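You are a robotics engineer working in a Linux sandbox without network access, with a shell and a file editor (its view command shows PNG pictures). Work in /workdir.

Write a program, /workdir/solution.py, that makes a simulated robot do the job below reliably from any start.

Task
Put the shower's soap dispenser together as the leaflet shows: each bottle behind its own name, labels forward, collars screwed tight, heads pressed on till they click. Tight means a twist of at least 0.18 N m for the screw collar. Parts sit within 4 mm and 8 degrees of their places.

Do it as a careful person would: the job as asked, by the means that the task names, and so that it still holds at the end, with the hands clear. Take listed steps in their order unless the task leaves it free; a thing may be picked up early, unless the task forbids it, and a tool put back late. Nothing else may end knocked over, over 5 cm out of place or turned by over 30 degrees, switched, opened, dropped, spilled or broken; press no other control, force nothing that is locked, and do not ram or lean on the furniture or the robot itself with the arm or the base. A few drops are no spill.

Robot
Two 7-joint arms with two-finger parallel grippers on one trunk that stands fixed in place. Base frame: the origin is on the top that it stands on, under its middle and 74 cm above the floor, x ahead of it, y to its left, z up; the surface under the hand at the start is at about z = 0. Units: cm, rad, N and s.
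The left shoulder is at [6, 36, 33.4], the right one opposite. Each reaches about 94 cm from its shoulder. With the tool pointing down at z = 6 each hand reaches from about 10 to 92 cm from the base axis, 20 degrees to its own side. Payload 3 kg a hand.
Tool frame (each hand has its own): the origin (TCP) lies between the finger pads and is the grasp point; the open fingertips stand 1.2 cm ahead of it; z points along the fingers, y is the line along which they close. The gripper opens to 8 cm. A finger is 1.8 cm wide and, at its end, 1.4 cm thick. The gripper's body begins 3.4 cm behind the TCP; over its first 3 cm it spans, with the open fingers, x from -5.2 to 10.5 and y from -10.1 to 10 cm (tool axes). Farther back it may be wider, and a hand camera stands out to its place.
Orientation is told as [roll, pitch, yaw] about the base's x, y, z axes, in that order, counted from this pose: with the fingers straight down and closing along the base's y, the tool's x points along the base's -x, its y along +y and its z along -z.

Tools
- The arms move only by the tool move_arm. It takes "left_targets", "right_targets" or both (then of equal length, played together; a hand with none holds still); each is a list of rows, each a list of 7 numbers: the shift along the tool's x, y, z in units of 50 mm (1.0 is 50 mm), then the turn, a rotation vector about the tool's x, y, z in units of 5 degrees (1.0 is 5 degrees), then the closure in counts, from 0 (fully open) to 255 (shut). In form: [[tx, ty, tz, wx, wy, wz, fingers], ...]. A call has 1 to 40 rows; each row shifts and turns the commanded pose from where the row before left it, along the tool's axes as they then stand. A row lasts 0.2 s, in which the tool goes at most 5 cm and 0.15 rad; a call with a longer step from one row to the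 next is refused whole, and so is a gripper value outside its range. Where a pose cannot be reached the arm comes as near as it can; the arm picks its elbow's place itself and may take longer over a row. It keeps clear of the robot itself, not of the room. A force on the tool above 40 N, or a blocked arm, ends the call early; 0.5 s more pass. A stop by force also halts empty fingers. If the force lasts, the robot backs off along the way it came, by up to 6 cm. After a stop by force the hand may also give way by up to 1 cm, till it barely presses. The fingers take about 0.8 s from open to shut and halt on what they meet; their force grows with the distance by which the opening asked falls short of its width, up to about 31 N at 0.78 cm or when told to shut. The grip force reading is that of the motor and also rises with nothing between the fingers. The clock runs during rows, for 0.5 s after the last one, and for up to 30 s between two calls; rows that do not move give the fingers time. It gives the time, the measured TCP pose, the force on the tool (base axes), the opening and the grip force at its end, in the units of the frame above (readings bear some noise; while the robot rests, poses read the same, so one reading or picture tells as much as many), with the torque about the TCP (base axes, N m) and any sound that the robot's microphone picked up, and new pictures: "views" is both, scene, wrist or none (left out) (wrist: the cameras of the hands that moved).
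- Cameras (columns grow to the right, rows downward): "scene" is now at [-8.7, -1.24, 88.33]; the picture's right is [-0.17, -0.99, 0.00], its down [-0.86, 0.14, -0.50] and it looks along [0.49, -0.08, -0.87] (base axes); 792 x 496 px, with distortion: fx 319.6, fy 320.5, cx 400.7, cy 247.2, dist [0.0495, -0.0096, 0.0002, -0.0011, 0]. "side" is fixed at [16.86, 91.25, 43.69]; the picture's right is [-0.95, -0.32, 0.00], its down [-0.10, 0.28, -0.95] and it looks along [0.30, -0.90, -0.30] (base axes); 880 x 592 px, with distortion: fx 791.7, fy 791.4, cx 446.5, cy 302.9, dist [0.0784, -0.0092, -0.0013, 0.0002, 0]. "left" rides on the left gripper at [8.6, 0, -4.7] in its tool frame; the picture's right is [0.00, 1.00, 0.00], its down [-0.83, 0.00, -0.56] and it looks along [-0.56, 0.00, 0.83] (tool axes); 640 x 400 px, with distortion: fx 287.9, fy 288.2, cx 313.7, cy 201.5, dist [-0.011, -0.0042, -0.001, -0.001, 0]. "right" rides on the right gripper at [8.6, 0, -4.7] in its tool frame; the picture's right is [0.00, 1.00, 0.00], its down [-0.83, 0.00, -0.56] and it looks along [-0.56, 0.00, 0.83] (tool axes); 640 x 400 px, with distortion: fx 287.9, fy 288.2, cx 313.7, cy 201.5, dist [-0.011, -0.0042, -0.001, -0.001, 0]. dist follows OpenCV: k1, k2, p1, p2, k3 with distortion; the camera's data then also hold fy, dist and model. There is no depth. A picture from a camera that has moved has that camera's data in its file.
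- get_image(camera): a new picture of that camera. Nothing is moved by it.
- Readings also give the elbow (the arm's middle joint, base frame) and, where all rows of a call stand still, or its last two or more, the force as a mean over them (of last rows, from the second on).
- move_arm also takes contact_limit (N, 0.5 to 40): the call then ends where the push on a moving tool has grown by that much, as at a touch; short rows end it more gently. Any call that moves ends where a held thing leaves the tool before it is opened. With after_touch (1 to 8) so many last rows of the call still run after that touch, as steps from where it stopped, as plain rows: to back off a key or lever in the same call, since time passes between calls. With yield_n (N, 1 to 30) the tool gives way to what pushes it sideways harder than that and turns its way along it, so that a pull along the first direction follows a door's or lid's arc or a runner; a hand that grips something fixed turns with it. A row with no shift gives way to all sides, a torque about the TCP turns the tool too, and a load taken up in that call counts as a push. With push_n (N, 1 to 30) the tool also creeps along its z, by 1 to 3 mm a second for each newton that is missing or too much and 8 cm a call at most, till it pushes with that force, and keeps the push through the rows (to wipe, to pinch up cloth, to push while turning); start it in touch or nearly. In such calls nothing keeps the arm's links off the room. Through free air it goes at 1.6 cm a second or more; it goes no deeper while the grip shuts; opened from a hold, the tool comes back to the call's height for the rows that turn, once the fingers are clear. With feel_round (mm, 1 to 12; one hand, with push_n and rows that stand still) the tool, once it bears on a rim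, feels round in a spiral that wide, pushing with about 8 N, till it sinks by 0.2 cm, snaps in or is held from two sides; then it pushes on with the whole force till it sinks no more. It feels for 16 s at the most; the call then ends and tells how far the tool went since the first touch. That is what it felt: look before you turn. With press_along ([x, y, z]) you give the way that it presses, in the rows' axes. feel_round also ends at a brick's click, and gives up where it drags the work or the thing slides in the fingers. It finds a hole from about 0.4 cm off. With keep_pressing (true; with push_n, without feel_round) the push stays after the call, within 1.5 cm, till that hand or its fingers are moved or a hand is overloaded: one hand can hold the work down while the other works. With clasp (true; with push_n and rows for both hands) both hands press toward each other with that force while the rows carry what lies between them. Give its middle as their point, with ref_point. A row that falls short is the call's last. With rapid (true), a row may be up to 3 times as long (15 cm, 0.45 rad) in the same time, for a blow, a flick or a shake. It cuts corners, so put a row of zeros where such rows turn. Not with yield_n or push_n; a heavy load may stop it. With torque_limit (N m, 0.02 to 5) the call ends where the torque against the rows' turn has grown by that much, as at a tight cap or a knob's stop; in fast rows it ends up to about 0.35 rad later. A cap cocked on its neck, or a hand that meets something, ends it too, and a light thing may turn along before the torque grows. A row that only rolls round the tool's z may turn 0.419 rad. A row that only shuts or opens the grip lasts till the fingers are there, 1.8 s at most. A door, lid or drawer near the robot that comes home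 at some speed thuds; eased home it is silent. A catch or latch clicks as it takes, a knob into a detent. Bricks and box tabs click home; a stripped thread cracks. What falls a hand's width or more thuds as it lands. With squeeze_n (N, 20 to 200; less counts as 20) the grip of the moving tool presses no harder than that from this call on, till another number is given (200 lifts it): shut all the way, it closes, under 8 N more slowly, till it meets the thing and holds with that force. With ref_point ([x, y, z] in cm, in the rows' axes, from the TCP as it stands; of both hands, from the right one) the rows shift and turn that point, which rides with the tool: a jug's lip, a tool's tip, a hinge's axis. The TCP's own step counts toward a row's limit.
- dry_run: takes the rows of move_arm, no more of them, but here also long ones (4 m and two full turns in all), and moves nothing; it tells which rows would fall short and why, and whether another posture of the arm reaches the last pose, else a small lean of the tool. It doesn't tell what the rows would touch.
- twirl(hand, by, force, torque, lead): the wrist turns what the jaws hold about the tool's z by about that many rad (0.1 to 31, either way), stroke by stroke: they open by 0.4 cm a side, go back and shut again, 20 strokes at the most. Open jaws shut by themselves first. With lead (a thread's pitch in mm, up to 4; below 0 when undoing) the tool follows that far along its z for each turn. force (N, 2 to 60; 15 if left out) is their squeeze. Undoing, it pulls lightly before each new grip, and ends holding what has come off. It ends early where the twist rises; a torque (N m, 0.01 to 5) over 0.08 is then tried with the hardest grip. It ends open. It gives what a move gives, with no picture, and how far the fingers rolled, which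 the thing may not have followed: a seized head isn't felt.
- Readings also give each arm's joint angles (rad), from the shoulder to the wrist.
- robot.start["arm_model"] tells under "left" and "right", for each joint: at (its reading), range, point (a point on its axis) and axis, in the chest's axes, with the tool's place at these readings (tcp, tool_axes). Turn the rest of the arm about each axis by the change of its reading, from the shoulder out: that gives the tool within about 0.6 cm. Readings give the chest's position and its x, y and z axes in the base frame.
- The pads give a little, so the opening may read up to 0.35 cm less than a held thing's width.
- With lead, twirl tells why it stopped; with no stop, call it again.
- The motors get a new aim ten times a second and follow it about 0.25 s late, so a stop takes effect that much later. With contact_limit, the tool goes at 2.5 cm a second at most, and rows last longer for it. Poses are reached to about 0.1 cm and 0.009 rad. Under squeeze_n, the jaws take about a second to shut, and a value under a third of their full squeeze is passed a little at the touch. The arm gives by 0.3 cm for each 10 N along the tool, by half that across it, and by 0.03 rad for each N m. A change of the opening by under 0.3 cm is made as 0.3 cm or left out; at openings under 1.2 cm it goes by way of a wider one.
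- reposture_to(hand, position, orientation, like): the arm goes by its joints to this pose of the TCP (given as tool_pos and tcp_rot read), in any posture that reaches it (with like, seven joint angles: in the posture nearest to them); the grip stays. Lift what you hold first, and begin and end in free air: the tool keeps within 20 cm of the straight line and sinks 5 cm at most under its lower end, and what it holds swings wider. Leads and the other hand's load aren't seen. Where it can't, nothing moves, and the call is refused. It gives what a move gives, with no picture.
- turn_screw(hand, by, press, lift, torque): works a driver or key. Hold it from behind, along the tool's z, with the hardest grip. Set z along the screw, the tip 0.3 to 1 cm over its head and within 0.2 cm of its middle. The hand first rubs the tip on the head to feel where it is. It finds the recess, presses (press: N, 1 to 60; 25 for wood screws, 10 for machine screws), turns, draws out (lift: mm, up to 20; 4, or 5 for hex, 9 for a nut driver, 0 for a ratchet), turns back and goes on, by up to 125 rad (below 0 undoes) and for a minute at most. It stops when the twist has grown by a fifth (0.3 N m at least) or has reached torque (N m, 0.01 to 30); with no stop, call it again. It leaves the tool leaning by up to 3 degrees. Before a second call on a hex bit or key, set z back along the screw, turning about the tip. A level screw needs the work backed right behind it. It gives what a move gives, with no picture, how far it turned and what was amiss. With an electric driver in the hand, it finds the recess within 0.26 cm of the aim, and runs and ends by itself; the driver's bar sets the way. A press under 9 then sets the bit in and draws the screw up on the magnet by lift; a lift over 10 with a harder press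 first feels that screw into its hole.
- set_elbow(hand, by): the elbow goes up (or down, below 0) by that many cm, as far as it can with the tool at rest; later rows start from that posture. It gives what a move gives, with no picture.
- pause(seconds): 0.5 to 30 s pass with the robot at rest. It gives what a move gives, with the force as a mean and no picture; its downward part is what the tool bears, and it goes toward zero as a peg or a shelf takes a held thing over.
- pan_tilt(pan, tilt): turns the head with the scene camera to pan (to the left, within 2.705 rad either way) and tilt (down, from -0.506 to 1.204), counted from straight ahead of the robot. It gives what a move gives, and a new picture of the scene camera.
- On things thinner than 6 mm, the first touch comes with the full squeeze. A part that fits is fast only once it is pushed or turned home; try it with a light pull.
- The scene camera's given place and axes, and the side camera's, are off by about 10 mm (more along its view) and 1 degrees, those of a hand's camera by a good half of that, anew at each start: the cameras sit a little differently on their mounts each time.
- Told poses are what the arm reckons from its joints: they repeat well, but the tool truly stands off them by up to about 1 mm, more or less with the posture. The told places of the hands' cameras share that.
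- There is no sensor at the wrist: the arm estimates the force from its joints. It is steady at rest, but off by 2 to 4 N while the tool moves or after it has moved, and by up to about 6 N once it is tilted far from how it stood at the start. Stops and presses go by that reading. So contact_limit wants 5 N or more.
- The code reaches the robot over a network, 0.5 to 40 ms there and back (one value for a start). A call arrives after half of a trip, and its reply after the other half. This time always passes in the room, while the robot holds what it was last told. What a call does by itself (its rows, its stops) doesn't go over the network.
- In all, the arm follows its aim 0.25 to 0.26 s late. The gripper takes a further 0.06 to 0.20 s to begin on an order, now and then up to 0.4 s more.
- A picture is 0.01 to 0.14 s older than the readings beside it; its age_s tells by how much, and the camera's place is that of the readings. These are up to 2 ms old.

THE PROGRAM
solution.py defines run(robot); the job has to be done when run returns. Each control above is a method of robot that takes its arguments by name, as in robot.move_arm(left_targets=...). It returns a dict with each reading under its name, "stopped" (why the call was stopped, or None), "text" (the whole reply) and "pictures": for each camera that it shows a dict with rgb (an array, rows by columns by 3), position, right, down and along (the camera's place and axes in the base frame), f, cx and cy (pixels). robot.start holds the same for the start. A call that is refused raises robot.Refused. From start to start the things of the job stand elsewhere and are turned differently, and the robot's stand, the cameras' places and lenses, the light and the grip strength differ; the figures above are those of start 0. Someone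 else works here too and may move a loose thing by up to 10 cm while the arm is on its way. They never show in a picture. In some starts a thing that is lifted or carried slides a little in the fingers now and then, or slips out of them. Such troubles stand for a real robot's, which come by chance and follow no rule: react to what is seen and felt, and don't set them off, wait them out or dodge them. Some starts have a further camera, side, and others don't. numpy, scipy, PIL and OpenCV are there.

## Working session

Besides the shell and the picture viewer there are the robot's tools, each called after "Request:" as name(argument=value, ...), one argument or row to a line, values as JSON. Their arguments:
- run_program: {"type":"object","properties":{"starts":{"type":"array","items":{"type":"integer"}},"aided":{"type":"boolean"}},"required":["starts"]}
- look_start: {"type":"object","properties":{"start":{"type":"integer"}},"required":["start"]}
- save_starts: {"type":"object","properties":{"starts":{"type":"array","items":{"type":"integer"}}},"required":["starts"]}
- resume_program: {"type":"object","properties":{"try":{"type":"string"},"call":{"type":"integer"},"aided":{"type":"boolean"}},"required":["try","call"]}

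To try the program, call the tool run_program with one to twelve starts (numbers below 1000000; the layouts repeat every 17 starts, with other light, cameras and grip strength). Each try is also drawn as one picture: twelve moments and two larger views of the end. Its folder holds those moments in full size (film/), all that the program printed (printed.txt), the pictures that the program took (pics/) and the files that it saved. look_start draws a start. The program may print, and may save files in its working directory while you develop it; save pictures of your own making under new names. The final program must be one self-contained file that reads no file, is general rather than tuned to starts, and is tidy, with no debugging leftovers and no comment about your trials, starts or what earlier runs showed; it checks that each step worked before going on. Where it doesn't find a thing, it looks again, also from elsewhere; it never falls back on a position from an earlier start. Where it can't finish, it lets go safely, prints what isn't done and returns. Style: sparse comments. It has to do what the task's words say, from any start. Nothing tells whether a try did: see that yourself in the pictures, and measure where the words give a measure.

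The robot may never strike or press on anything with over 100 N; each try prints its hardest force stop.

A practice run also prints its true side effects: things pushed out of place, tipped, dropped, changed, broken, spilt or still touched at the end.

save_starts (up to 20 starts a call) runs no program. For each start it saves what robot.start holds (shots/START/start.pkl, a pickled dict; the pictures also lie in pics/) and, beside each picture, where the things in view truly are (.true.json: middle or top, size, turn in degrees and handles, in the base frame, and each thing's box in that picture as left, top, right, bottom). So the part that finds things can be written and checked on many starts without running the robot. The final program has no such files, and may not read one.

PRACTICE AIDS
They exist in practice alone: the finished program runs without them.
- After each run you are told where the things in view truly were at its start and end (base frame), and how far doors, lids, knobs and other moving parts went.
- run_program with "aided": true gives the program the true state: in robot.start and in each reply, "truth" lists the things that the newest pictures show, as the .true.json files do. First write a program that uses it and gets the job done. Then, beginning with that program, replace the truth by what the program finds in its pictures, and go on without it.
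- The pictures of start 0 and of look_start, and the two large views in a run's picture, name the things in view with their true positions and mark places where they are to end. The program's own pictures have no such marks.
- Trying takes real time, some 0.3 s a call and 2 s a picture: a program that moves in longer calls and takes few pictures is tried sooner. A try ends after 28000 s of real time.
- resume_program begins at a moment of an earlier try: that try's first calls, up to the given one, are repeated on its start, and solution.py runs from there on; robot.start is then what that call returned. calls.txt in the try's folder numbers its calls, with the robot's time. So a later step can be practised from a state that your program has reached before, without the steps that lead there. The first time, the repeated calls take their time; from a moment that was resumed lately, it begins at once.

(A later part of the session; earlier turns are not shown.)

```bash
cd /workdir && for f in a_model b_motion c_vision d_scene e_job; do diff v/bak049/$f.py dev/$f.py; done | head -300
```

```text
174a175
> PARTS = ("tray", "bottle", "pump", "collar", "head")
213a215,218
> 
>     @property
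>     def body(self):
>         return carry(self.pose, self.shape[self.kind == "pump"].corners)
337,338c337,338
< LIFT = {"tray": 4.0, "bottle": 7.0, "pump": 13.0, "collar": 3.5, "head": 3.5}
< ENTRY = {"tray": 2.6, "bottle": 4.4, "pump": 12.3, "collar": 5.8, "head": 1.8}
---
> LIFT = {"tray": 4.0, "bottle": 7.0, "pump": 13.0, "collar": 3.5, "head": 3.5, "stand": 4.0}
> ENTRY = {"tray": 2.6, "bottle": 4.4, "pump": 12.3, "collar": 5.8, "head": 1.8, "stand": 0.0}
343c343
< STOPS = {"tray": (0,), "bottle": (0, 90), "pump": (85,), "collar": TIPPED, "head": TIPPED}
---
> STOPS = {"tray": (0,), "bottle": (0, 90), "pump": (85,), "collar": TIPPED, "head": TIPPED, "stand": (0,)}
354a355,356
>     elif kind == "stand":
>         groups = [([(0, 0, 11.7, yaw)], 4.4, 0.0) for yaw in (0, 180)]
381,383c383,384
< def tools_at(thing, pose):
<     """The grasps of the thing at that pose, lifted where the fingertips would meet what it rests on."""
<     tools = pose @ grasps(thing.kind, thing.fallen).tools
---
> def off_floor(tools, floor):
>     """The tool poses, lifted where the fingertips would meet the floor."""
385c386,390
<     return shifted(tools, np.clip(thing.floor(pose) + 0.28 - tips, 0, 0.9)[:, None] * UP)
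---
>     return shifted(tools, np.clip(floor + 0.28 - tips, 0, 0.9)[:, None] * UP)
> 
> 
> def tools_at(thing, pose):
>     return off_floor(pose @ grasps(thing.kind, thing.fallen).tools, thing.floor(pose))
439,440c444,445
<             for yaw in range(0, {"tray": 180, "collar": 1}.get(thing.kind, 360), 60):
<                 stop = frame(*spot, 0.0, yaw)
---
>             for yaw in range(0, {"tray": 180, "collar": 1, "stand": 1}.get(thing.kind, 360), 60):
>                 stop = frame(*spot, 0.0, yaw_of(thing.pose) + yaw)
464a470,483
>     def pinch(self, thing, *but):
>         """How the fingers get round a thing's body from any side at all, only to bring it into the open."""
>         body, plans = thing.body, []
>         ways = list(product(ANY_TURN, (0, 15, 30, 42, -12, -24), (0.0, 0.6, -0.6)))
>         tools = np.array([shifted(pointing(*body.mean(0), yaw, lean), x * frame(yaw=yaw)[:3, 0]) for yaw, lean, x in ways])
>         tools, widths = off_floor(tools, thing.floor(thing.pose)), np.ptp(tools[:, :3, 1] @ body.T, axis=1).round(1)
>         for arm, width in product(self.rig.arms, set(widths[widths + widening(thing) < 8])):
>             some = tools[widths == width]
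>             costs, postures = arm.rate(some, width + widening(thing), self.rig.solids(*but), LIFT[thing.kind], HOVER)
>             costs += 3 * width + 3 * np.linalg.norm(some[:, :3, 3] - body.mean(0), axis=1)
>             best = costs.argmin()
>             plans.append(Plan(costs[best], arm, inv(thing.pose) @ some[best], width, postures[best], False, None))
>         return min((plan for plan in plans if np.isfinite(plan.cost)), key=lambda plan: plan.cost, default=None)
> 
467,468c486,488
<         near = sorted((other for other in self.rig.loose(thing) if other.kind in LIFT),
<                       key=lambda other: apart(other.pose, thing.pose)[0])
---
>         laden = [other.base for other in self.rig.things]
>         near = sorted((other for other in self.rig.loose(thing, *laden) if other.kind in LIFT),
>                       key=lambda other: clearance(thing.body[None], 0.0, other.solids())[0])
471c491
<             if np.isfinite(self.match(thing, takes, takes).cost):
---
>             if np.isfinite(self.match(thing, takes, takes).cost) or self.pinch(thing, *near[:count]):
477c497
<         middle = carry(thing.pose, thing.shape[thing.kind == "pump"].pose[:3, 3])
---
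>         middle = thing.body.mean(0)
507,508c527,530
<         for tilt in {side * tilt for tilt in STOPS[thing.kind] for side in (1, -1)}:
<             lie = thing.resting(twist(np.r_[0, 0, 0, np.radians(tilt) * closing]))
---
>         turns = [(twist(np.r_[0, 0, 0, np.radians(tilt) * closing]), abs(tilt) / 4)
>                  for tilt in {side * tilt for tilt in STOPS[thing.kind] for side in (1, -1)}]
>         for turn, cost in turns + [(shifted(thing.pose, -thing.pose[:3, 3]), 50.0)]:
>             lie = thing.resting(turn)
512c534
<                 rests += [(frame(*spot, drop, yaw) @ lie, abs(tilt) / 4 + 3 * drop + lack)
---
>                 rests += [(frame(*spot, drop, yaw) @ lie, cost + 3 * drop + lack)
67c67
<         but = [other for other in self.rig.things if other.base is thing or thing.colour and other.kind in LIFT]
---
>         but = [other for other in self.rig.things if other.base is thing or thing.colour and other.kind in PARTS]
255c255
<         if found.score < sure(thing, was) and thing.kind in ("tray", "bottle", "collar", "head") and not thing.fallen:
---
>         if found.score < sure(thing, was) and thing.kind in PARTS and thing.kind != "pump" and not thing.fallen:
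6,7c6,7
< SPIN = {"tray": 0.7, "bottle": 0.7, "pump": 0, "collar": 0, "head": 6}
< SAG = {"tray": 3.0, "bottle": 0.8, "pump": 0.8, "collar": 0.4, "head": 0.4}
---
> SPIN = {"tray": 0.7, "bottle": 0.7, "pump": 0, "collar": 0, "head": 6, "stand": 0.7}
> SAG = {"tray": 3.0, "bottle": 0.8, "pump": 0.8, "collar": 0.4, "head": 0.4, "stand": 3.0}
23c23,24
<         self.caddy, self.taken_as, self.task = self.scene.caddy, None, "finding the things"
---
>         self.caddy, self.task = self.scene.caddy, "finding the things"
>         self.taken_as = self.stand_home = None
37c38
<     def take(self, thing, plan):
---
>     def take(self, thing, plan, slack=0.35):
59c60
<         if abs(arm.width - plan.width + 0.1) > 0.35:
---
>         if abs(arm.width - plan.width + 0.1) > slack:
72c73,78
<         """Set aside what keeps the hands from a thing, or else shove the thing out."""
---
>         """Bring a thing that is hard to get at into the open, or set aside what keeps the hands from it."""
>         plan = not thing.base and self.planner.pinch(thing)
>         if plan:
>             self.take(thing, plan, plan.width - 0.4)
>             self.set_down(plan.arm)
>             raise Slipped(f"the {thing.name} has been brought into the open")
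76a83,84
>         if other is self.scene.stand and self.stand_home is None:
>             self.stand_home = other.pose
80a89,102
>     def return_stand(self):
>         stand = self.scene.stand
>         for _ in range(TRIES):
>             self.scene.recover()
>             home = min((self.stand_home @ frame(yaw=yaw) for yaw in (0, 180)), key=lambda home: apart(home, stand.pose)[1])
>             distance, angle = apart(home, stand.pose)
>             if distance < 2.5 and angle < 12:
>                 return
>             plan = self.planner.plan([stand], home)[1]
>             if np.isfinite(plan.cost):
>                 self.take(stand, plan)
>                 self.set_down(plan.arm, home if plan.direct else plan.stop)
>         raise Stuck("the hands cannot bring it there")
> 
417a440,442
>         if self.stand_home is not None:
>             self.task = "putting the stand back"
>             self.persist(self.return_stand)
```

```bash
cd /workdir && cat dev/e_job.py
```

```text
# ---------------------------------------------------------------- the job

# How far a thing may turn and sag in the fingers, and the turns in which it fits its seat.
SPIN = {"tray": 0.7, "bottle": 0.7, "pump": 0, "collar": 0, "head": 6, "stand": 0.7}
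SAG = {"tray": 3.0, "bottle": 0.8, "pump": 0.8, "collar": 0.4, "head": 0.4, "stand": 3.0}
FITS = {"tray": (0, 180), "bottle": (0,), "head": (0,), "pump": ANY_TURN, "collar": ANY_TURN}
RING = np.array([np.zeros(2)] + [frame(yaw=yaw)[:2, 0] for yaw in (0, 180, 60, 240, 120, 300)])
PROBES = np.vstack([0.15 * RING, 0.3 * RING])
TRIES = 4


def level(tool):
    """The level frame at the tool whose y is the fingers' closing line and whose x points to the camera."""
    return frame(*tool[:3, 3], yaw_of(tool @ frame(yaw=90)) + 90)


class Job:
    def __init__(self, robot):
        self.rig = Rig(robot)
        self.scene, self.planner = Scene(self.rig), Planner(self.rig)
        self.caddy, self.task = self.scene.caddy, "finding the things"
        self.taken_as = self.stand_home = None

    def persist(self, step, *arguments):
        """Begin a step anew till it has worked."""
        for _ in range(5 * TRIES):
            try:
                self.scene.recover()
                return step(*arguments)
            except Slipped as trouble:
                print(trouble)
                for arm in self.rig.arms:
                    arm.back_off()
        raise Stuck("it fails again and again")

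    def take(self, thing, plan, slack=0.35):
        arm, scene, lift, fallen = plan.arm, self.scene, LIFT[thing.kind], thing.fallen
        opening = plan.width + widening(thing)

        def tool(height):
            return raised(thing.pose @ plan.grasp, height)

        arm.setbacks.append(tool(0.0))
        arm.travel(arm.aloft(tool(lift), HOVER), plan.posture)
        if not arm.can_reach(tool(lift), tool(0.0)):
            raise Slipped(f"the {arm.name} hand does not reach the {thing.name} that way")
        view = arm.look()
        if not scene.review(view, thing.pose[:3, 3], thing):
            raise Slipped(f"something near the {thing.name} has been moved")
        scene.confirm(thing, view)
        arm.grip(opening)
        there = arm.approach(tool(lift)) and arm.approach(tool(3.0))
        if there:
            scene.confirm(thing, arm.look())
        if not (there and arm.line(tool(2.6), 1.0) and arm.lower(arm.pose[2, 3] - tool(0.0)[2, 3])):
            raise Slipped(f"the {arm.name} hand met something on its way to the {thing.name}")
        arm.grip(0.0)
        if abs(arm.width - plan.width + 0.1) > slack:
            arm.grip(opening)
            raise Slipped(f"the {arm.name} hand missed the {thing.name}")
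        closing = arm.pose[:3, 1]
        thing.set(shifted(thing.pose, (arm.pose - tool(0.0))[:3, 3] @ closing * closing), arm)
        arm.load, arm.load_width, self.taken_as = thing, arm.width, thing.place
        arm.setbacks.pop()
        arm.rise(lift, 1.5)
        if fallen:
            arm.rise(np.ptp(thing.skin[:, 2]) / 2, 1.5)
            self.see_hold(arm, arm.look(), swung=True)

    def make_room(self, thing):
        """Bring a thing that is hard to get at into the open, or set aside what keeps the hands from it."""
        plan = not thing.base and self.planner.pinch(thing)
        if plan:
            self.take(thing, plan, plan.width - 0.4)
            self.set_down(plan.arm)
            raise Slipped(f"the {thing.name} has been brought into the open")
        other = self.planner.hindrance(thing)
        plan = other and self.planner.plan([other], None)[1]
        if not (plan and np.isfinite(plan.cost)):
            self.shove(thing)
        if other is self.scene.stand and self.stand_home is None:
            self.stand_home = other.pose
        self.take(other, plan)
        self.set_down(plan.arm, plan.stop)
        raise Slipped(f"the {other.name} was in the way, and has been set aside")

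    def return_stand(self):
        stand = self.scene.stand
        for _ in range(TRIES):
            self.scene.recover()
            home = min((self.stand_home @ frame(yaw=yaw) for yaw in (0, 180)), key=lambda home: apart(home, stand.pose)[1])
            distance, angle = apart(home, stand.pose)
            if distance < 2.5 and angle < 12:
                return
            plan = self.planner.plan([stand], home)[1]
            if np.isfinite(plan.cost):
                self.take(stand, plan)
                self.set_down(plan.arm, home if plan.direct else plan.stop)
        raise Stuck("the hands cannot bring it there")

    def shove(self, thing):
        """Move a thing that no hand can take out into the open, and have it looked for anew."""
        plan = not thing.base and self.planner.shove(thing)
        if plan:
            arm, tool, posture, way = plan
            over = raised(tool, RETREAT)
            arm.setbacks.append(tool)
            arm.grip(0.0)
            arm.travel(arm.aloft(over, HOVER), posture)
            if arm.can_reach(over, tool) and arm.approach(over) and arm.approach(raised(tool, 3.0)):
                if arm.lower(arm.pose[2, 3] - tool[2, 3], 0.3):
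                    arm.line(shifted(arm.pose, way), 0.4, contact_limit=2 * TOUCH)
                else:
                    arm.line(shifted(arm.pose, way), 0.25, push_n=8.0, press_along=(-arm.pose[2, :3]).tolist())
                thing.set(shifted(thing.pose, 0.7 * (arm.pose - tool)[:3, 3] * [1, 1, 0]))
                arm.line(shifted(arm.pose, 0.5 * (UP - unit(way))))
            arm.rise(RETREAT)
        self.rig.lose(thing)
        raise Slipped(f"no hand could take the {thing.name} from where it was")

    def see_hold(self, arm, view, swung=False, borne=False):
        """Find how the thing sits in the fingers: as it was taken, unless it has clearly slid. Tells how far it has tilted."""
        thing, solids, pivot, taken = arm.load, self.rig.solids(arm.load), level(arm.pose), arm.pose @ self.taken_as

        def turned(angle, play, sag):
            guess = pivot @ frame(pitch=angle) @ inv(pivot) @ taken
            return fit(thing, [view], solids, guess, (play, 0.3, play, 0.4, sag, SPIN[thing.kind]), pivot)

        found = firm = turned(0, 0.35, SAG[thing.kind])
        if swung or firm.score < 0.5:
            rivals = [turned(angle, 0.8, 6) for angle in range(-84, 85, 12)]
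            best = max(rivals, key=lambda rival: rival.score * rival.seen ** 0.3)
            clearer = best.score > max(firm.score + 0.15, 0.6) and best.score * best.seen > 1.2 * firm.score * firm.seen
            if best.seen > firm.seen / 2 and (clearer or swung and best.score > firm.score + 0.05):
                found = best
        sunk = (taken - found.pose)[2, 3]
        tilt = tilt_of(inv(taken) @ found.pose) * (found is not firm)
        unlikely = borne and sunk > 0.1 and tilt < 6 and (sunk < 0.25 or found.score < 0.8)
        if found.score > 0.4 and not unlikely:
            slid = found is not firm or swung or abs(sunk) > 0.25
            thing.set(found.pose if slid or thing.kind == "tray" else raised(found.pose, sunk), arm)
            self.taken_as = thing.place if slid else self.taken_as
        return tilt

    def see_part(self, part, view):
        """Find where a part on the caddy stands within its play."""
        found = fit(part, [view], self.rig.solids(part), part.pose, (0.25, 0.25, 0, 0, 0, 0))
        if found.score > 0.45 and found.seen > 10:
            part.set(found.pose, part.base)

    def peek(self, arm, tool, part):
        """A pose beside this one from which the camera looks down on a part, past the fingers and what they hold."""
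        asides = [UP + reach * frame(yaw=yaw)[:3, 0] for reach in (1.5, 3.0, 4.5, 6.0) for yaw in ROUND]
        poses, top = np.array([shifted(tool, aside) for aside in asides]), carry(part.pose, part.skin[part.skin[:, 2] > 1])
        eyes = (poses @ MOUNT)[:, :3, 3]
        costs = 0.02 * np.linalg.norm(asides, axis=1) + 0.05 * np.linalg.norm((eyes - top.mean(0))[:, :2], axis=1)
        costs += np.minimum(arm.chain.solve(poses, arm.joints)[1], 50) / 20
        costs += 9 * (arm.hand_gaps(poses, arm.width, self.rig.solids(arm.load), True) < 0.8)
        for i, (T, eye) in enumerate(zip(poses, eyes)):
            blinds = [(block, T) for block in fingers(arm.width)] + [(block, T @ arm.load.place) for block in arm.load.shape]
            off_picture = unit(top - eye) @ (T @ MOUNT)[:3, 2] < 0.86
            costs[i] += (hidden(top, eye, blinds, 0.35) | off_picture).mean()
        return poses[costs.argmin()]

    def bring(self, arm, seats, base, under):
        """Bring the held thing over the easiest of these seats, and say where that is as the hand's camera sees it."""
        thing, entry, solids = arm.load, ENTRY[arm.load.kind] if base else 3.5, self.rig.solids(arm.load)
        rise, (seats, extra) = max(entry, RETREAT), map(np.array, zip(*seats))
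        goals = base.pose @ seats if base else seats
        tools = goals @ inv(thing.place)
        costs, postures = arm.rate(tools, arm.load_width + RELEASE, solids, rise, HOVER, least=0.1)
        for i in np.flatnonzero(np.isfinite(costs)) if base else ():
            costs[i] += 3 * hidden(carry(goals[i], thing.skin)[::3], (raised(tools[i], entry) @ MOUNT)[:3, 3], solids).mean() ** 2
        best = (costs + extra + 0.12 * np.abs(postures - arm.joints).sum(1)).argmin()
        if not np.isfinite(costs[best]):
            raise Slipped(f"the {arm.name} hand cannot bring the {thing.name} to its place")
        arm.setbacks.append(tools[best])
        arm.travel(arm.aloft(raised(tools[best], rise), HOVER), postures[best])
        goal = goals[best]
        for stage, height in enumerate((rise, entry, entry)[:3 if base else 2]):
            view = arm.look()
            if self.see_hold(arm, view) > (6 if base else 20):
                raise Slipped(f"the {thing.name} has tilted in the fingers")
            if not self.scene.review(view, goal[:3, 3], self.caddy):
                raise Slipped(f"something near the place of the {thing.name} has been moved")
            if base:
                self.scene.confirm(base, view, 0.15)
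                goal = base.pose @ seats[best]
            for part in under:
                self.see_part(part, view)
                goal = centred(goal, part.pose)
            tool = raised(goal, height) @ inv(thing.place)
            if not arm.approach(self.peek(arm, tool, under[-1]) if stage == 1 and under and thing.kind == "head" else tool):
                raise Slipped(f"the {thing.name} met something over its place")
        return goal

    def seat(self, arm, goal, slack):
        """Lower the held thing; where it rests on a rim, lift it a little and try beside. The pose at which it went in."""
        thing, heights = arm.load, []
        for aside in PROBES:
            there = shifted(goal, level(arm.pose)[:3, :2] @ aside)
            height = thing.pose[2, 3] - goal[2, 3]
            if heights:
                arm.line(raised(there, height) @ inv(thing.place), 1.0)
            if height < 1.8 or arm.lower(height - 1.2):
                arm.lower(thing.pose[2, 3] - goal[2, 3] + slack / 2, 0.2)
            if thing.kind == "head" and thing.pose[2, 3] < goal[2, 3] + slack:
                return there
            tilted = self.see_hold(arm, arm.look(), borne=True) > 6
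            height, ends = thing.pose[2, 3] - goal[2, 3], (carry(thing.pose, thing.skin) - carry(goal, thing.skin))[:, 2]
            heights.append(height)
            lowest = height < max(heights) - 0.12 or len(heights) > len(RING) and height < min(heights) + 0.06
            if height < (max(slack, 0.35) if lowest else slack) and np.abs(ends).max() < slack + 0.3:
                return there
            arm.rise(0.8, 1.0)
            if tilted:
                break
        raise Slipped(f"the {thing.name} does not go into its place")

    def press(self, arm, clicks):
        """Push a head down till one more click is heard. One that has not entered does not give at all."""
        rest, top, force = arm.read("contact_force")[2], arm.pose[2, 3], 0.0
        for _ in range(10):
            gives = arm.pose[2, 3] < top - 0.06
            if self.rig.clicks > clicks or force > (29 if gives else 13) or arm.load.pose[2, 3] < HEAD_END - 0.5:
                break
            arm.push(0.25)
            force = arm.read("contact_force")[2] - rest
        arm.push(-GIVE * force)
        return self.rig.clicks > clicks

    def clings(self, arm, goal):
        """Lift the held part off its seat; True, and down again, if the bottle has come up with it."""
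        bottle = min(self.scene.bottles.values(), key=lambda bottle: apart(bottle.pose, arm.load.pose)[0])
        arm.rise(max((goal - arm.load.pose)[2, 3] + 2.4, 0.0), 1.0)
        view, solids = arm.look(), self.rig.solids(*[thing for thing in self.rig.things if thing.base is self.caddy])
        up, down = (fit(bottle, [view], solids, raised(bottle.pose, z), (0.2, 0.2, z / 3, 1, 1, 1)) for z in (2.0, 0.0))
        if up.score < max(down.score + 0.05, 0.45) or up.pose[2, 3] < BOTTLE_Z + 0.7:
            return False
        arm.lower(2.5, 0.2)
        return True

    def put(self, arm, seats, base=None, under=()):
        """Let go of the held thing at one of the seats. Gives a view of it there, or None if it is still held."""
        thing, clicks, goal = arm.load, self.rig.clicks, None
        snaps = base and thing.kind == "head"
        try:
            self.scene.recover()
            goal = self.bring(arm, seats, base, under)
            if snaps:
                self.seat(arm, raised(goal, HEAD_START - HEAD_END), 0.13)
                if not self.press(arm, clicks):
                    raise Slipped("a head does not click")
            elif base:
                goal = self.seat(arm, goal, 0.25)
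            else:
                arm.lower(thing.pose[2, 3] - goal[2, 3] + 0.35, 0.25)
                goal = raised(goal, (thing.pose - goal)[2, 3])
        except Slipped as trouble:
            if not arm.load:
                raise
            print(trouble)
            if not (under and goal is not None and self.clings(arm, goal)):
                arm.back_off()
                self.see_hold(arm, arm.look())
                return None
            if snaps and not self.press(arm, clicks):
                self.release(arm, goal, base)
                raise Stuck("a head has jammed") from trouble
        arm.setbacks.pop()
        return self.release(arm, goal, base)

    def release(self, arm, goal, base):
        """Let go, come up and look. A thing that has come up on a finger is gripped again."""
        thing, hold, arm.load = arm.load, arm.load.place, None
        thing.set(goal, base)
        arm.grip(arm.load_width + RELEASE)
        arm.rise(RETREAT)
        view, solids = arm.look(), self.rig.solids(thing)
        down, up = (fit(thing, [view], solids, pose, (0.6, 0.6, 0.3, 1, 1, 1)) for pose in (goal, arm.pose @ hold))
        if up.score > max(down.score + 0.25, 0.55):
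            arm.grip(0.0)
            if abs(arm.width - arm.load_width) < 0.3:
                arm.load, thing.base, thing.place = thing, arm, hold
                return None
            arm.grip(arm.load_width + RELEASE)
        return view

    def set_down(self, arm, stop=None):
        """Put the held thing on a free spot, as upright as it can be, or a pump in a free hole of its stand."""
        thing, stand = arm.load, self.scene.stand
        taken = [pump.place[0, 3] for pump in self.scene.pumps if pump.base is stand]
        holes = [(hole @ frame(yaw=yaw), 0.0) for hole in HOLES for yaw in ANY_TURN if all(abs(hole[0, 3] - x) > 2 for x in taken)]
        if thing.kind == "pump" and self.put(arm, holes, stand):
            return
        for _ in range(TRIES):
            rests = self.planner.rests(thing, stop)
            view = rests and self.put(arm, rests)
            if view:
                break
        else:
            raise Stuck(f"the {thing.name} cannot be put down")
        if tilt_of(thing.pose) > 1 or thing.pose[2, 3] > 0.5:
            arm.setbacks.append(raised(arm.pose, -RETREAT))
            self.rig.lose(thing)
        else:
            thing.set(raised(thing.pose, -thing.pose[2, 3]))
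            self.scene.confirm(thing, view)

    def inspect(self, part, view):
        """How a part that has been let go is seen to sit."""
        solids, spin = self.rig.solids(part), SPIN[part.kind] * 2
        held = fit(part, [view], solids, part.pose, (0.2, 0.2, 0.05, 0.5, 0.5, spin))
        free = fit(part, [view], solids, part.pose, (0.5, 0.5, 1.0, 4, 4, spin))
        return free if free.score > held.score + 0.15 else held

    def mount(self, things, seat, under):
        """Put one of these like things at its seat on the caddy, and give it back."""
        goal, loose = self.caddy.pose @ seat, [thing for thing in things if thing.base is not self.caddy]
        loose = [thing for thing in loose if apart(thing.pose, goal)[0] < 3] or loose
        known = not things[0].colour or self.scene.face(things[0])
        thing, plan = self.planner.plan(loose, goal if known else None)
        arm, thing.haunts = plan.arm, [thing.pose, goal]
        tries = plan.direct * (1 if thing.kind == "head" or thing.fallen else TRIES)
        if not np.isfinite(plan.cost):
            self.make_room(thing)
        self.take(thing, plan)
        seats = [(seat @ frame(yaw=yaw), 0.0) for yaw in FITS[thing.kind]]
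        for _ in range(tries):
            view = self.put(arm, seats, self.caddy, under)
            if view:
                break
        else:
            self.set_down(arm, plan.stop)
            raise Slipped(f"the {thing.name} has been put down, to be taken anew")
        found = self.inspect(thing, view)
        off = (found.pose - thing.pose)[:3, 3]
        if thing.kind == "head":
            self.straighten(arm, thing, found)
        elif found.score < 0.25 or max(np.hypot(*off[:2]), off[2]) > 0.6 or tilt_of(found.pose) > 7:
            thing.set(found.pose) if found.score > 0.45 else self.rig.lose(thing)
            raise Slipped(f"the {thing.name} does not sit in its place")
        return thing

    def straighten(self, arm, head, found):
        """Turn a head that sits askew, with the hand that has just let go of it."""
        askew = yaw_of(inv(head.pose) @ found.pose)
        if found.score > 0.72 and abs(askew) > 4.5 and arm.lower(RETREAT):
            arm.grip(0.0)
            arm.line(head.pose @ frame(yaw=-askew) @ inv(head.pose) @ arm.pose, torque_limit=0.2)
            arm.grip(arm.load_width + RELEASE)
            arm.rise(RETREAT)

    def grip_collar(self, collar):
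        """Set a hand round a collar, along its axis, with room for the wrist to turn."""
        tools, plans = np.array([pointing(*collar.pose[:2, 3], COLLAR_START + 2.3, yaw) for yaw in ANY_TURN]), []
        for arm in self.rig.arms:
            costs, postures = arm.rate(tools, 4.6, self.rig.solids(collar), RETREAT, HOVER, least=0.1)
            costs = costs + 0.3 * np.abs(postures[:, 6] + 0.8) + 0.1 * np.abs(postures - arm.joints).sum(1)
            plans.append((costs.min(), arm, tools[costs.argmin()], postures[costs.argmin()]))
        cost, arm, tool, posture = min(plans, key=lambda plan: plan[0])
        if not np.isfinite(cost):
            raise Stuck("no hand reaches the collar from above")
        arm.setbacks.append(tool)
        arm.travel(raised(tool, RETREAT), posture)
        arm.grip(4.6)
        for _ in range(2):
            view = arm.look()
            self.scene.confirm(self.caddy, view, 0.15)
            self.see_part(collar, view)
            tool = centred(tool, collar.pose)
            there = arm.approach(raised(tool, 3.5))
        if not (there and arm.lower(arm.pose[2, 3] - tool[2, 3])):
            raise Slipped(f"the {arm.name} hand met something on its way to the collar")
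        arm.setbacks.pop()
        return arm

    def twirl(self, arm, by, **options):
        reply = self.rig.call("twirl", hand=arm.name, by=by, lead=10 * THREAD_LEAD * np.sign(by), force=20, **options)
        arm.closure = int(255 * (1 - arm.width / 8))
        return abs(reply["fingers rolled"]), "twist" in str(reply["stopped"])

    def screw(self, collar):
        arm, rolled = self.grip_collar(collar), 0.0
        for by, torque in [(21.0, 0.25)] + 4 * [(3.0, 0.25)] + 4 * [(3.0, 0.21)]:
            if arm.pose[2, 3] < COLLAR_END + 2.3:
                arm.rise(COLLAR_END + 2.4 - arm.pose[2, 3])
            more, tight = self.twirl(arm, by, torque=torque)
            rolled += more
            if tight:
                break
        collar.set(raised(collar.pose, COLLAR_END - collar.pose[2, 3]), self.caddy)
        arm.rise(RETREAT)
        down = self.inspect(collar, arm.look()).pose[2, 3] < COLLAR_END + 0.45
        if tight and not down and rolled < 15 and arm.lower(RETREAT):
            self.twirl(arm, -rolled - 2)
            arm.grip(4.6)
            collar.set(raised(collar.pose, COLLAR_START - COLLAR_END), self.caddy)
        if not (tight and (down or rolled > 15)):
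            raise Slipped("a collar is not down and tight")

    def fit_on(self, things, x, y, z, *under):
        self.task = f"putting the {things[0].name} in its place, and what comes after it"
        return self.persist(self.mount, things, frame(x, y, z), under)

    def fit_bottles(self):
        """Stand each bottle behind its name, and once more if its front is then seen to be bare."""
        scene = self.scene
        bottles = [scene.bottles[colour] for colour in scene.order]
        for _ in range(TRIES):
            for bottle, well in zip(bottles, WELLS):
                if bottle.base is not self.caddy:
                    self.fit_on([bottle], *well, BOTTLE_Z)
            views = scene.front_view(self.caddy.pose @ frame(y=WELLS[0][1] - 2.5, z=7.4), 19.0)
            wrong = [bottle for bottle in bottles if scene.label_scores(bottle, views)[0] < 0.3]
            if not wrong:
                return bottles
            for bottle in wrong:
                scene.faced.discard(bottle)
                bottle.set(bottle.pose)
        raise Stuck("a label does not face forward")

    def run(self):
        scene = self.scene
        views = scene.survey()
        self.persist(lambda: [scene.face(bottle, views) for bottle in scene.bottles.values()])
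        self.fit_on([scene.tray], 0.0, SLOT_Y, TRAY_Z)
        bottles = self.fit_bottles()
        pumps = [self.fit_on(scene.pumps, *well, PUMP_Z, bottle) for well, bottle in zip(WELLS, bottles)]
        for well, bottle, pump in zip(WELLS, bottles, pumps):
            collar = self.fit_on(scene.collars, *well, COLLAR_START, bottle)
            self.task = "screwing the collars tight, and what comes after it"
            self.persist(self.screw, collar)
            pump.set(centred(pump.pose, collar.pose), collar)
            pump.shape = pump.shape[3:]  # the collar covers the rest
        for well, pump in zip(WELLS, pumps):
            self.fit_on(scene.heads, *well, HEAD_END, pump.base, pump)
        if self.stand_home is not None:
            self.task = "putting the stand back"
            self.persist(self.return_stand)

    def leave(self):
        """Let go of what is still held, and take the hands away."""
        for arm in self.rig.arms:
            for step in (self.set_down, self.lay_down, Arm.back_off, Arm.park):
                try:
                    if arm.load or step in (Arm.back_off, Arm.park):
                        step(arm)
                except (Stuck, Slipped, self.rig.robot.Refused) as trouble:
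                    print(trouble)

    def lay_down(self, arm):
        arm.lower(arm.load.floor(arm.load.pose) + 1.0)
        self.release(arm, arm.load.pose, None)


def run(robot):
    job = Job(robot)
    try:
        job.run()
    except (Stuck, Slipped, robot.Refused) as trouble:
        print(f"Not done: {job.task}; {trouble}")
    job.leave()
```

```bash
cd /workdir && sed -n 1,335p dev/b_motion.py
```

```text
# ---------------------------------------------------------------- moving

MOUNT = frame(8.57, 0.0, -4.81, pitch=-34.23) @ frame(yaw=90)
TOUCH, GIVE = 6.0, 0.03
HEIGHTS = {"leaflet": 27.0, "bottle": 13.5, "tray": 6.0, "collar": 6.0, "head": 6.0}
CRUISES = (0, 14, 18, 22, 26, 30, 35, 40, 46, 52)
SEEDS = [(0.0, 0.0), (0.7, 0.0), (-0.7, 0.0), (0.0, 1.3), (0.0, -1.3)]
SCATTER = np.random.default_rng(0).uniform(-1, 1, (300, 7))


class Stuck(Exception):
    """The job cannot go on."""


class Slipped(Exception):
    """A step has failed, and has to be begun again."""


def crowding(gap):
    return np.where(gap > 0, 1 / (np.abs(gap) + 0.3) - 0.3, np.inf)


def vantages(target, distance, yaws, leans):
    """Tool poses from which the hand's camera looks at the target."""
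    poses = np.array([pointing(0, 0, 0, yaw, lean) for yaw, lean in product(yaws, leans)])
    cameras = poses @ MOUNT
    return shifted(poses, np.asarray(target) - distance * cameras[:, :3, 2] - cameras[:, :3, 3])


class Rig:
    """The robot, its latest readings and what is known of the room."""

    def __init__(self, robot):
        self.robot, self.reading, self.things, self.last_seen = robot, robot.start, [], {}
        self.clicks, self.knocks = 0, 0
        self.wall = find_wall([View(picture) for camera, picture in robot.start["pictures"].items() if camera != "side"])
        self.arms = [Arm(self, "left", 1), Arm(self, "right", -1)]

    def call(self, control, **arguments):
        reply = getattr(self.robot, control)(**arguments)
        if "left_tool_pos" in reply:
            self.reading = reply
        self.clicks += "snap" in str(reply.get("heard"))
        if "passed its limit" in str(reply.get("stopped")):
            self.knocks += 1
            if self.knocks > 2:
                raise Stuck("the arm keeps meeting something that has not been seen")
        return reply

    def solids(self, *but):
        fixed = [(block, np.eye(4)) for block in FIXTURES] + [(WALL, frame(self.wall))]
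        return fixed + [solid for thing in self.things if thing not in but for solid in thing.solids()]

    def loose(self, *but):
        return [thing for thing in self.things if thing.base is None and thing.place is not None and thing not in but]

    def lose(self, thing):
        self.last_seen[thing] = thing.pose
        thing.set(None)

    def unknown_height(self):
        """How high the things may reach whose places are not known."""
        return max([HEIGHTS.get(thing.kind, 18.6) for thing in self.things if thing.pose is None], default=0.0)

    def obstacles(self, *but):
        height = self.unknown_height()
        return self.solids(*but) + [(Block(84, 125, 0, height, x=40), np.eye(4))] * (height > 0)

    def other(self, arm):
        return self.arms[arm is self.arms[0]]


class Arm:
    def __init__(self, rig, name, side):
        self.rig, self.name, self.chain = rig, name, Chain(rig.robot.start, name)
        self.closure, self.setbacks = 0, []
        self.load, self.load_width, self.fix = None, 0.0, np.eye(4)
        self.home = pointing(20.0, side * 88.0, 45.0, side * 75.0)
        self.home_posture = self.chain.solve(self.home[None], self.chain.guess(self.home[None]))[0][0]

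    def read(self, key):
        return self.rig.reading[f"{self.name}_{key}"]

    @property
    def pose(self):
        roll, pitch, yaw = np.degrees(self.read("tcp_rot"))
        return frame(*self.read("tool_pos"), yaw, pitch, roll) @ DOWN

    @property
    def joints(self):
        return np.array(self.read("joint angles"))

    @property
    def width(self):
        return self.read("width")

    def hand_gaps(self, poses, width, solids, loaded=False):
        blocks = PALM + fingers(width)
        skin = [PALM_SKIN] + [block.skin(0.9) for block in fingers(width)]
        if loaded and self.load:
            skin.append(carry(self.load.place, self.load.skin))
        hand = carry_all(poses, np.vstack(skin))
        tips = carry_all(inv(poses), np.vstack([carry(T, block.tips) for block, T in solids]))
        return np.min([clearance(hand, 0.0, solids), 10 * (hand[..., 2].min(1) - 0.1),
                       clearance(tips, 0.0, [(block, np.eye(4)) for block in blocks])], 0)

    def arm_gaps(self, postures, solids, other_posture):
        balls, radii = self.chain.balls(postures)
        own, own_radii = self.chain.balls(postures, whole=True)
        theirs, their_radii = self.rig.other(self).chain.balls(other_posture[None], whole=True)
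        to_other = np.linalg.norm(own[:, :, None] - theirs, axis=-1) - own_radii[:, None] - their_radii
        return np.min([clearance(balls, radii, solids), to_other.min((1, 2)) - 3, (balls[..., 2] - radii).min(1)], 0)

    def aloft(self, T, height, slope=0.5):
        """Poses taken up to that height, toward where the arm is at ease and away from the head's post."""
        rise = np.maximum(height - T[..., 2, 3:], 0.0)
        way = (T[..., :3, 3] - 12 * T[..., :3, 2] - self.chain.points[0]) * [1, 1, 0]
        radius = np.linalg.norm(way, axis=-1, keepdims=True)
        spare = np.clip(radius, 36, min(self.rig.wall - 18, 66)) - radius
        ahead = np.clip(22 - np.linalg.norm(T[..., :2, 3], axis=-1, keepdims=True), 0, slope * rise)
        return shifted(T, rise * UP + ahead * (1, 0, 0) + unit(way) * np.clip(spare, -slope * rise, slope * rise))

    def rate(self, poses, width, solids, rise=0.0, height=0.0, least=0.2):
        """The cost of each pose, reached from a height and straight down at last, and the posture to start in."""
        near = raised(poses, rise)
        top, parked = self.aloft(near, height), self.rig.other(self).home_posture
        path = [raised(poses, z) for z in np.linspace(0, rise, int(np.ceil(rise / 3.5)) + 1)]
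        path += [near + f * (top - near) for f in (0.3, 0.65, 1.0) if (top != near).any()]
        room = np.where(np.linalg.norm(poses[:, :3, 3] - self.chain.points[1], axis=1) < 97, least + 3.0, 0.0)
        for stage in path:
            ok = room > least
            if ok.any():
                room[ok] = np.minimum(room[ok], self.hand_gaps(stage[ok], width, solids))
        costs, postures = np.full(len(poses), np.inf), np.zeros((len(poses), 7))
        for seed in SEEDS:
            left = np.flatnonzero((room > least) & (costs > 0.8))
            if len(left):
                q, cost, gap = self.chain.guess(poses[left], *seed), 0.0, least + 3.0
                for stage, rounds in ((poses, 22), (near, 8), (top, 8)):
                    q, strain = self.chain.solve(stage[left], q, rounds)
                    cost, gap = cost + strain / 2, np.minimum(gap, self.arm_gaps(q, solids, parked))
                cost = cost + crowding(gap - least)
                better = cost < costs[left] - 0.05
                costs[left[better]], postures[left[better]] = cost[better], q[better]
        for failed in self.setbacks:
            costs += 6 * np.exp(-((poses - failed)[:, :3] ** 2 * [2, 2, 2, 0.05]).sum((1, 2)))
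        return costs + crowding(room - least), postures

    def rows(self, path):
        steps = inv(path[:-1]) @ path[1:]
        turns = Rotation.from_matrix(steps[:, :3, :3]).as_rotvec(degrees=True)
        return [[*row, self.closure] for row in (np.c_[steps[:, :3, 3], turns] / 5).tolist()]

    def send(self, rows, **options):
        return self.rig.call("move_arm", **{f"{self.name}_targets": rows}, **options)

    def still(self, count):
        return count * [[0.0] * 6 + [self.closure]]

    def look(self):
        reply = self.send(self.still(2), views="wrist")
        self.check_load()
        return View(reply["pictures"][self.name], self)

    def arrive(self, goal, reply):
        self.check_load(reply)
        distance, angle = apart(goal, self.pose)
        return not reply["stopped"] and distance < 0.7 and angle < 3

    def check_load(self, reply=None):
        if self.load and (self.width < self.load_width / 2 or reply and "left the tool" in str(reply["stopped"])):
            thing, self.load = self.load, None
            self.rig.lose(thing)
            self.grip(self.load_width + RELEASE)
            raise Slipped(f"the {thing.name} has slipped out of the {self.name} hand")

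    def line(self, goal, step=4.0, **options):
        rows = self.rows(between(self.pose, goal, step))
        for first in range(0, len(rows), 40):
            reply = self.send(rows[first:first + 40], **options)
            if reply["stopped"]:
                break
        return self.arrive(goal, reply)

    def approach(self, goal):
        """Go straight there; slowly and ready to stop where the hand passes close by something."""
        gaps = self.hand_gaps(between(self.pose, goal, 1.0), self.width, self.rig.solids(self.load))
        return self.line(goal, 2.5) if gaps.min() > 0.8 else self.line(goal, 0.5, contact_limit=2 * TOUCH)

    def rise(self, height, step=3.0):
        return self.line(raised(self.pose, height), step)

    def lower(self, depth, step=0.5):
        """Go down gently; True if nothing was met."""
        return self.line(raised(self.pose, -depth), step, contact_limit=TOUCH)

    def push(self, depth):
        """Aim that much lower, whatever is met."""
        self.check_load(self.send(self.rows(between(self.pose, raised(self.pose, -depth), 0.2))))

    def can_reach(self, *goals):
        rows = [row for a, b in zip((self.pose, *goals), goals) for row in self.rows(between(a, b, 4.0))]
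        if len(rows) > 40:
            rows = self.rows(np.array([self.pose, *goals]))
        return "fall short" not in self.rig.call("dry_run", **{f"{self.name}_targets": rows})["text"]

    def grip(self, width):
        self.closure = int(round(np.clip(255 * (1 - width / 8.0), 0, 255)))
        self.send(self.still(1))

    def room(self, tools, postures):
        """The least gap that the arm and its load leave along a way."""
        solids, other = self.rig.obstacles(self.load), self.rig.other(self).joints
        return min(self.hand_gaps(tools, self.width, solids, True).min(), self.arm_gaps(postures, solids, other).min() + 0.7)

    def route(self, goal, posture, lowest):
        """The lowest clear way, if there is any: straight up, across by the joints, straight down."""
        routes = []
        for slope, height in product((0.5, 1.5), [height for height in CRUISES if height >= min(lowest, CRUISES[-1])]):
            ends = np.array([self.aloft(self.pose, height, slope), self.aloft(goal, height, slope)])
            (first, last), strain = self.chain.solve(ends, np.array([self.joints, posture]))
            if ends[0, 2, 3] < self.pose[2, 3] + 0.3:
                first, strain[0] = self.joints, 0.0
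            if np.isfinite(strain).all():
                legs = np.vstack([np.linspace(self.pose, ends[0], 7)[1:], np.linspace(goal, ends[1], 7)[1:]])
                seeds = np.vstack([np.linspace(self.joints, first, 7)[1:], np.linspace(posture, last, 7)[1:]])
                swing = np.linspace(first, last, 31)
                across, upright = self.room(self.chain.forward(swing)[2], swing), self.room(legs, self.chain.solve(legs, seeds, 6)[0])
                routes.append((min(across, 3.6 + 4 * min(upright - 0.5, 0)), height, ends, swing))
                if routes[-1][0] > 3.5:
                    break
        return max([route for route in routes if route[0] > 0.8], key=lambda route: route[0], default=[0])[1:]

    def swing(self, postures, goal):
        """Follow the postures in stretches that are nearly straight, so that the arm takes no other way."""
        tools = self.chain.forward(postures)[2]
        places, middle = tools[:, :3, 3], len(postures) // 2
        bow = np.linalg.norm(places - np.linspace(places[0], places[-1], len(places)), axis=1).max()
        if middle > 3 and (bow > 15 or places[:, 2].min() < places[[0, -1], 2].min() - 3.5):
            return self.swing(postures[:middle + 1], tools[middle]) and self.swing(postures[middle:], goal)
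        turn = Rotation.from_matrix((goal @ DOWN)[:3, :3]).as_euler("xyz")
        try:
            reply = self.rig.call("reposture_to", hand=self.name, position=goal[:3, 3].tolist(),
                                  orientation=turn.tolist(), like=postures[-1].tolist())
        except self.rig.robot.Refused:
            return False
        return self.arrive(goal, reply)

    def back_off(self):
        """Go straight up till the hand, and what it holds, is clear of the things."""
        poses = np.array([raised(self.pose, height) for height in range(16)])
        gaps = self.hand_gaps(poses, self.width, self.rig.solids(self.load), True)
        height = np.minimum(gaps, 1.0).argmax()
        if height:
            self.rise(height, 1.5)

    def sidestep(self, needed):
        """Get out of a spot with less room than is needed, by a short move to where there is more."""
        ways = [np.zeros(3)] + [frame(yaw=yaw)[:3, :3] @ (4.0, 0.0, up) for yaw in ROUND for up in (0.5, 3.0)]
        poses, solids = np.array([shifted(self.pose, way) for way in ways]), self.rig.solids(self.load)
        postures, strain = self.chain.solve(poses, self.joints)
        gaps = np.minimum(self.hand_gaps(poses, self.width, solids, True),
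                          self.arm_gaps(postures, solids, self.rig.other(self).joints))
        merits = np.minimum(gaps, 6) - np.minimum(strain, 20) / 4
        return merits[0] < min(needed, merits.max()) and self.line(poses[merits.argmax()], 0.5, contact_limit=2 * TOUCH)

    def unwind(self, posture):
        """Where no way leads straight up, get higher by the joints, and nearer to that posture."""
        offers = np.clip(self.joints + SCATTER, self.chain.low + 0.3, self.chain.high - 0.3)
        heights = self.chain.forward(offers)[2][:, 2, 3]
        for offer in sorted(offers[(heights > self.pose[2, 3] + 10) & (heights < 40)], key=lambda q: np.abs(q - posture).sum()):
            postures = np.linspace(self.joints, offer, 21)
            tools = self.chain.forward(postures)[2]
            if self.room(tools, postures) > 2.5:
                return self.swing(postures, tools[-1])
        return False

    def travel(self, goal, posture):
        self.rig.other(self).park()
        self.cross(goal, posture)

    def surface(self):
        """Come up from among things whose places are not known."""
        skin = np.vstack([PALM_SKIN, [0, 0, 1.5]] + ([carry(self.load.place, self.load.skin)] if self.load else []))
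        lack = self.rig.unknown_height() + 3 - carry(self.pose, skin)[:, 2].min()
        if self.rig.unknown_height() and lack > 0:
            self.line(self.aloft(self.pose, self.pose[2, 3] + lack), 3.0)

    def cross(self, goal, posture):
        """Where the arm will not swing across, it tries from higher up, and at last goes by a straight line."""
        self.surface()
        lowest = 0
        for last_try in 5 * [False] + [True]:
            way = self.route(goal, posture, lowest)
            if not way and (self.sidestep(6.0) or self.unwind(posture)):
                continue
            if not way:
                raise Slipped(f"no clear way for the {self.name} arm")
            lowest, (first, last), postures = way
            if apart(first, self.pose)[0] > 0.3 and not self.line(first):
                self.sidestep(6.0)
                continue
            if last_try or np.abs(postures[-1] - self.joints).max() < 0.25:
                there = self.can_reach(last) and self.line(last)
            elif np.abs(postures[0] - self.joints).max() > 0.7:
                continue
            else:
                there = self.swing(postures, last)
            if there and (apart(last, goal)[0] < 0.01 or self.approach(goal)):
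                return
            lowest = self.pose[2, 3] + 6
        raise Slipped(f"the {self.name} hand did not get where it was to go")

    def visit(self, poses, extra=0.0):
        """Go to the easiest of these poses, if any can be had."""
        costs, postures = self.rate(poses, 8.0, self.rig.obstacles(self.load), least=2.0)
        costs = costs + extra + 0.15 * np.abs(postures - self.joints).sum(1)
        for best in np.argsort(costs)[:3]:
            if np.isfinite(costs[best]):
                try:
                    self.travel(poses[best], postures[best])
                    return True
                except Slipped as trouble:
                    print(trouble)
        return False

    def park(self):
        if apart(self.pose, self.home)[0] > 8:
            self.cross(self.home, self.home_posture)


# ---------------------------------------------------------------- choosing a grasp
```

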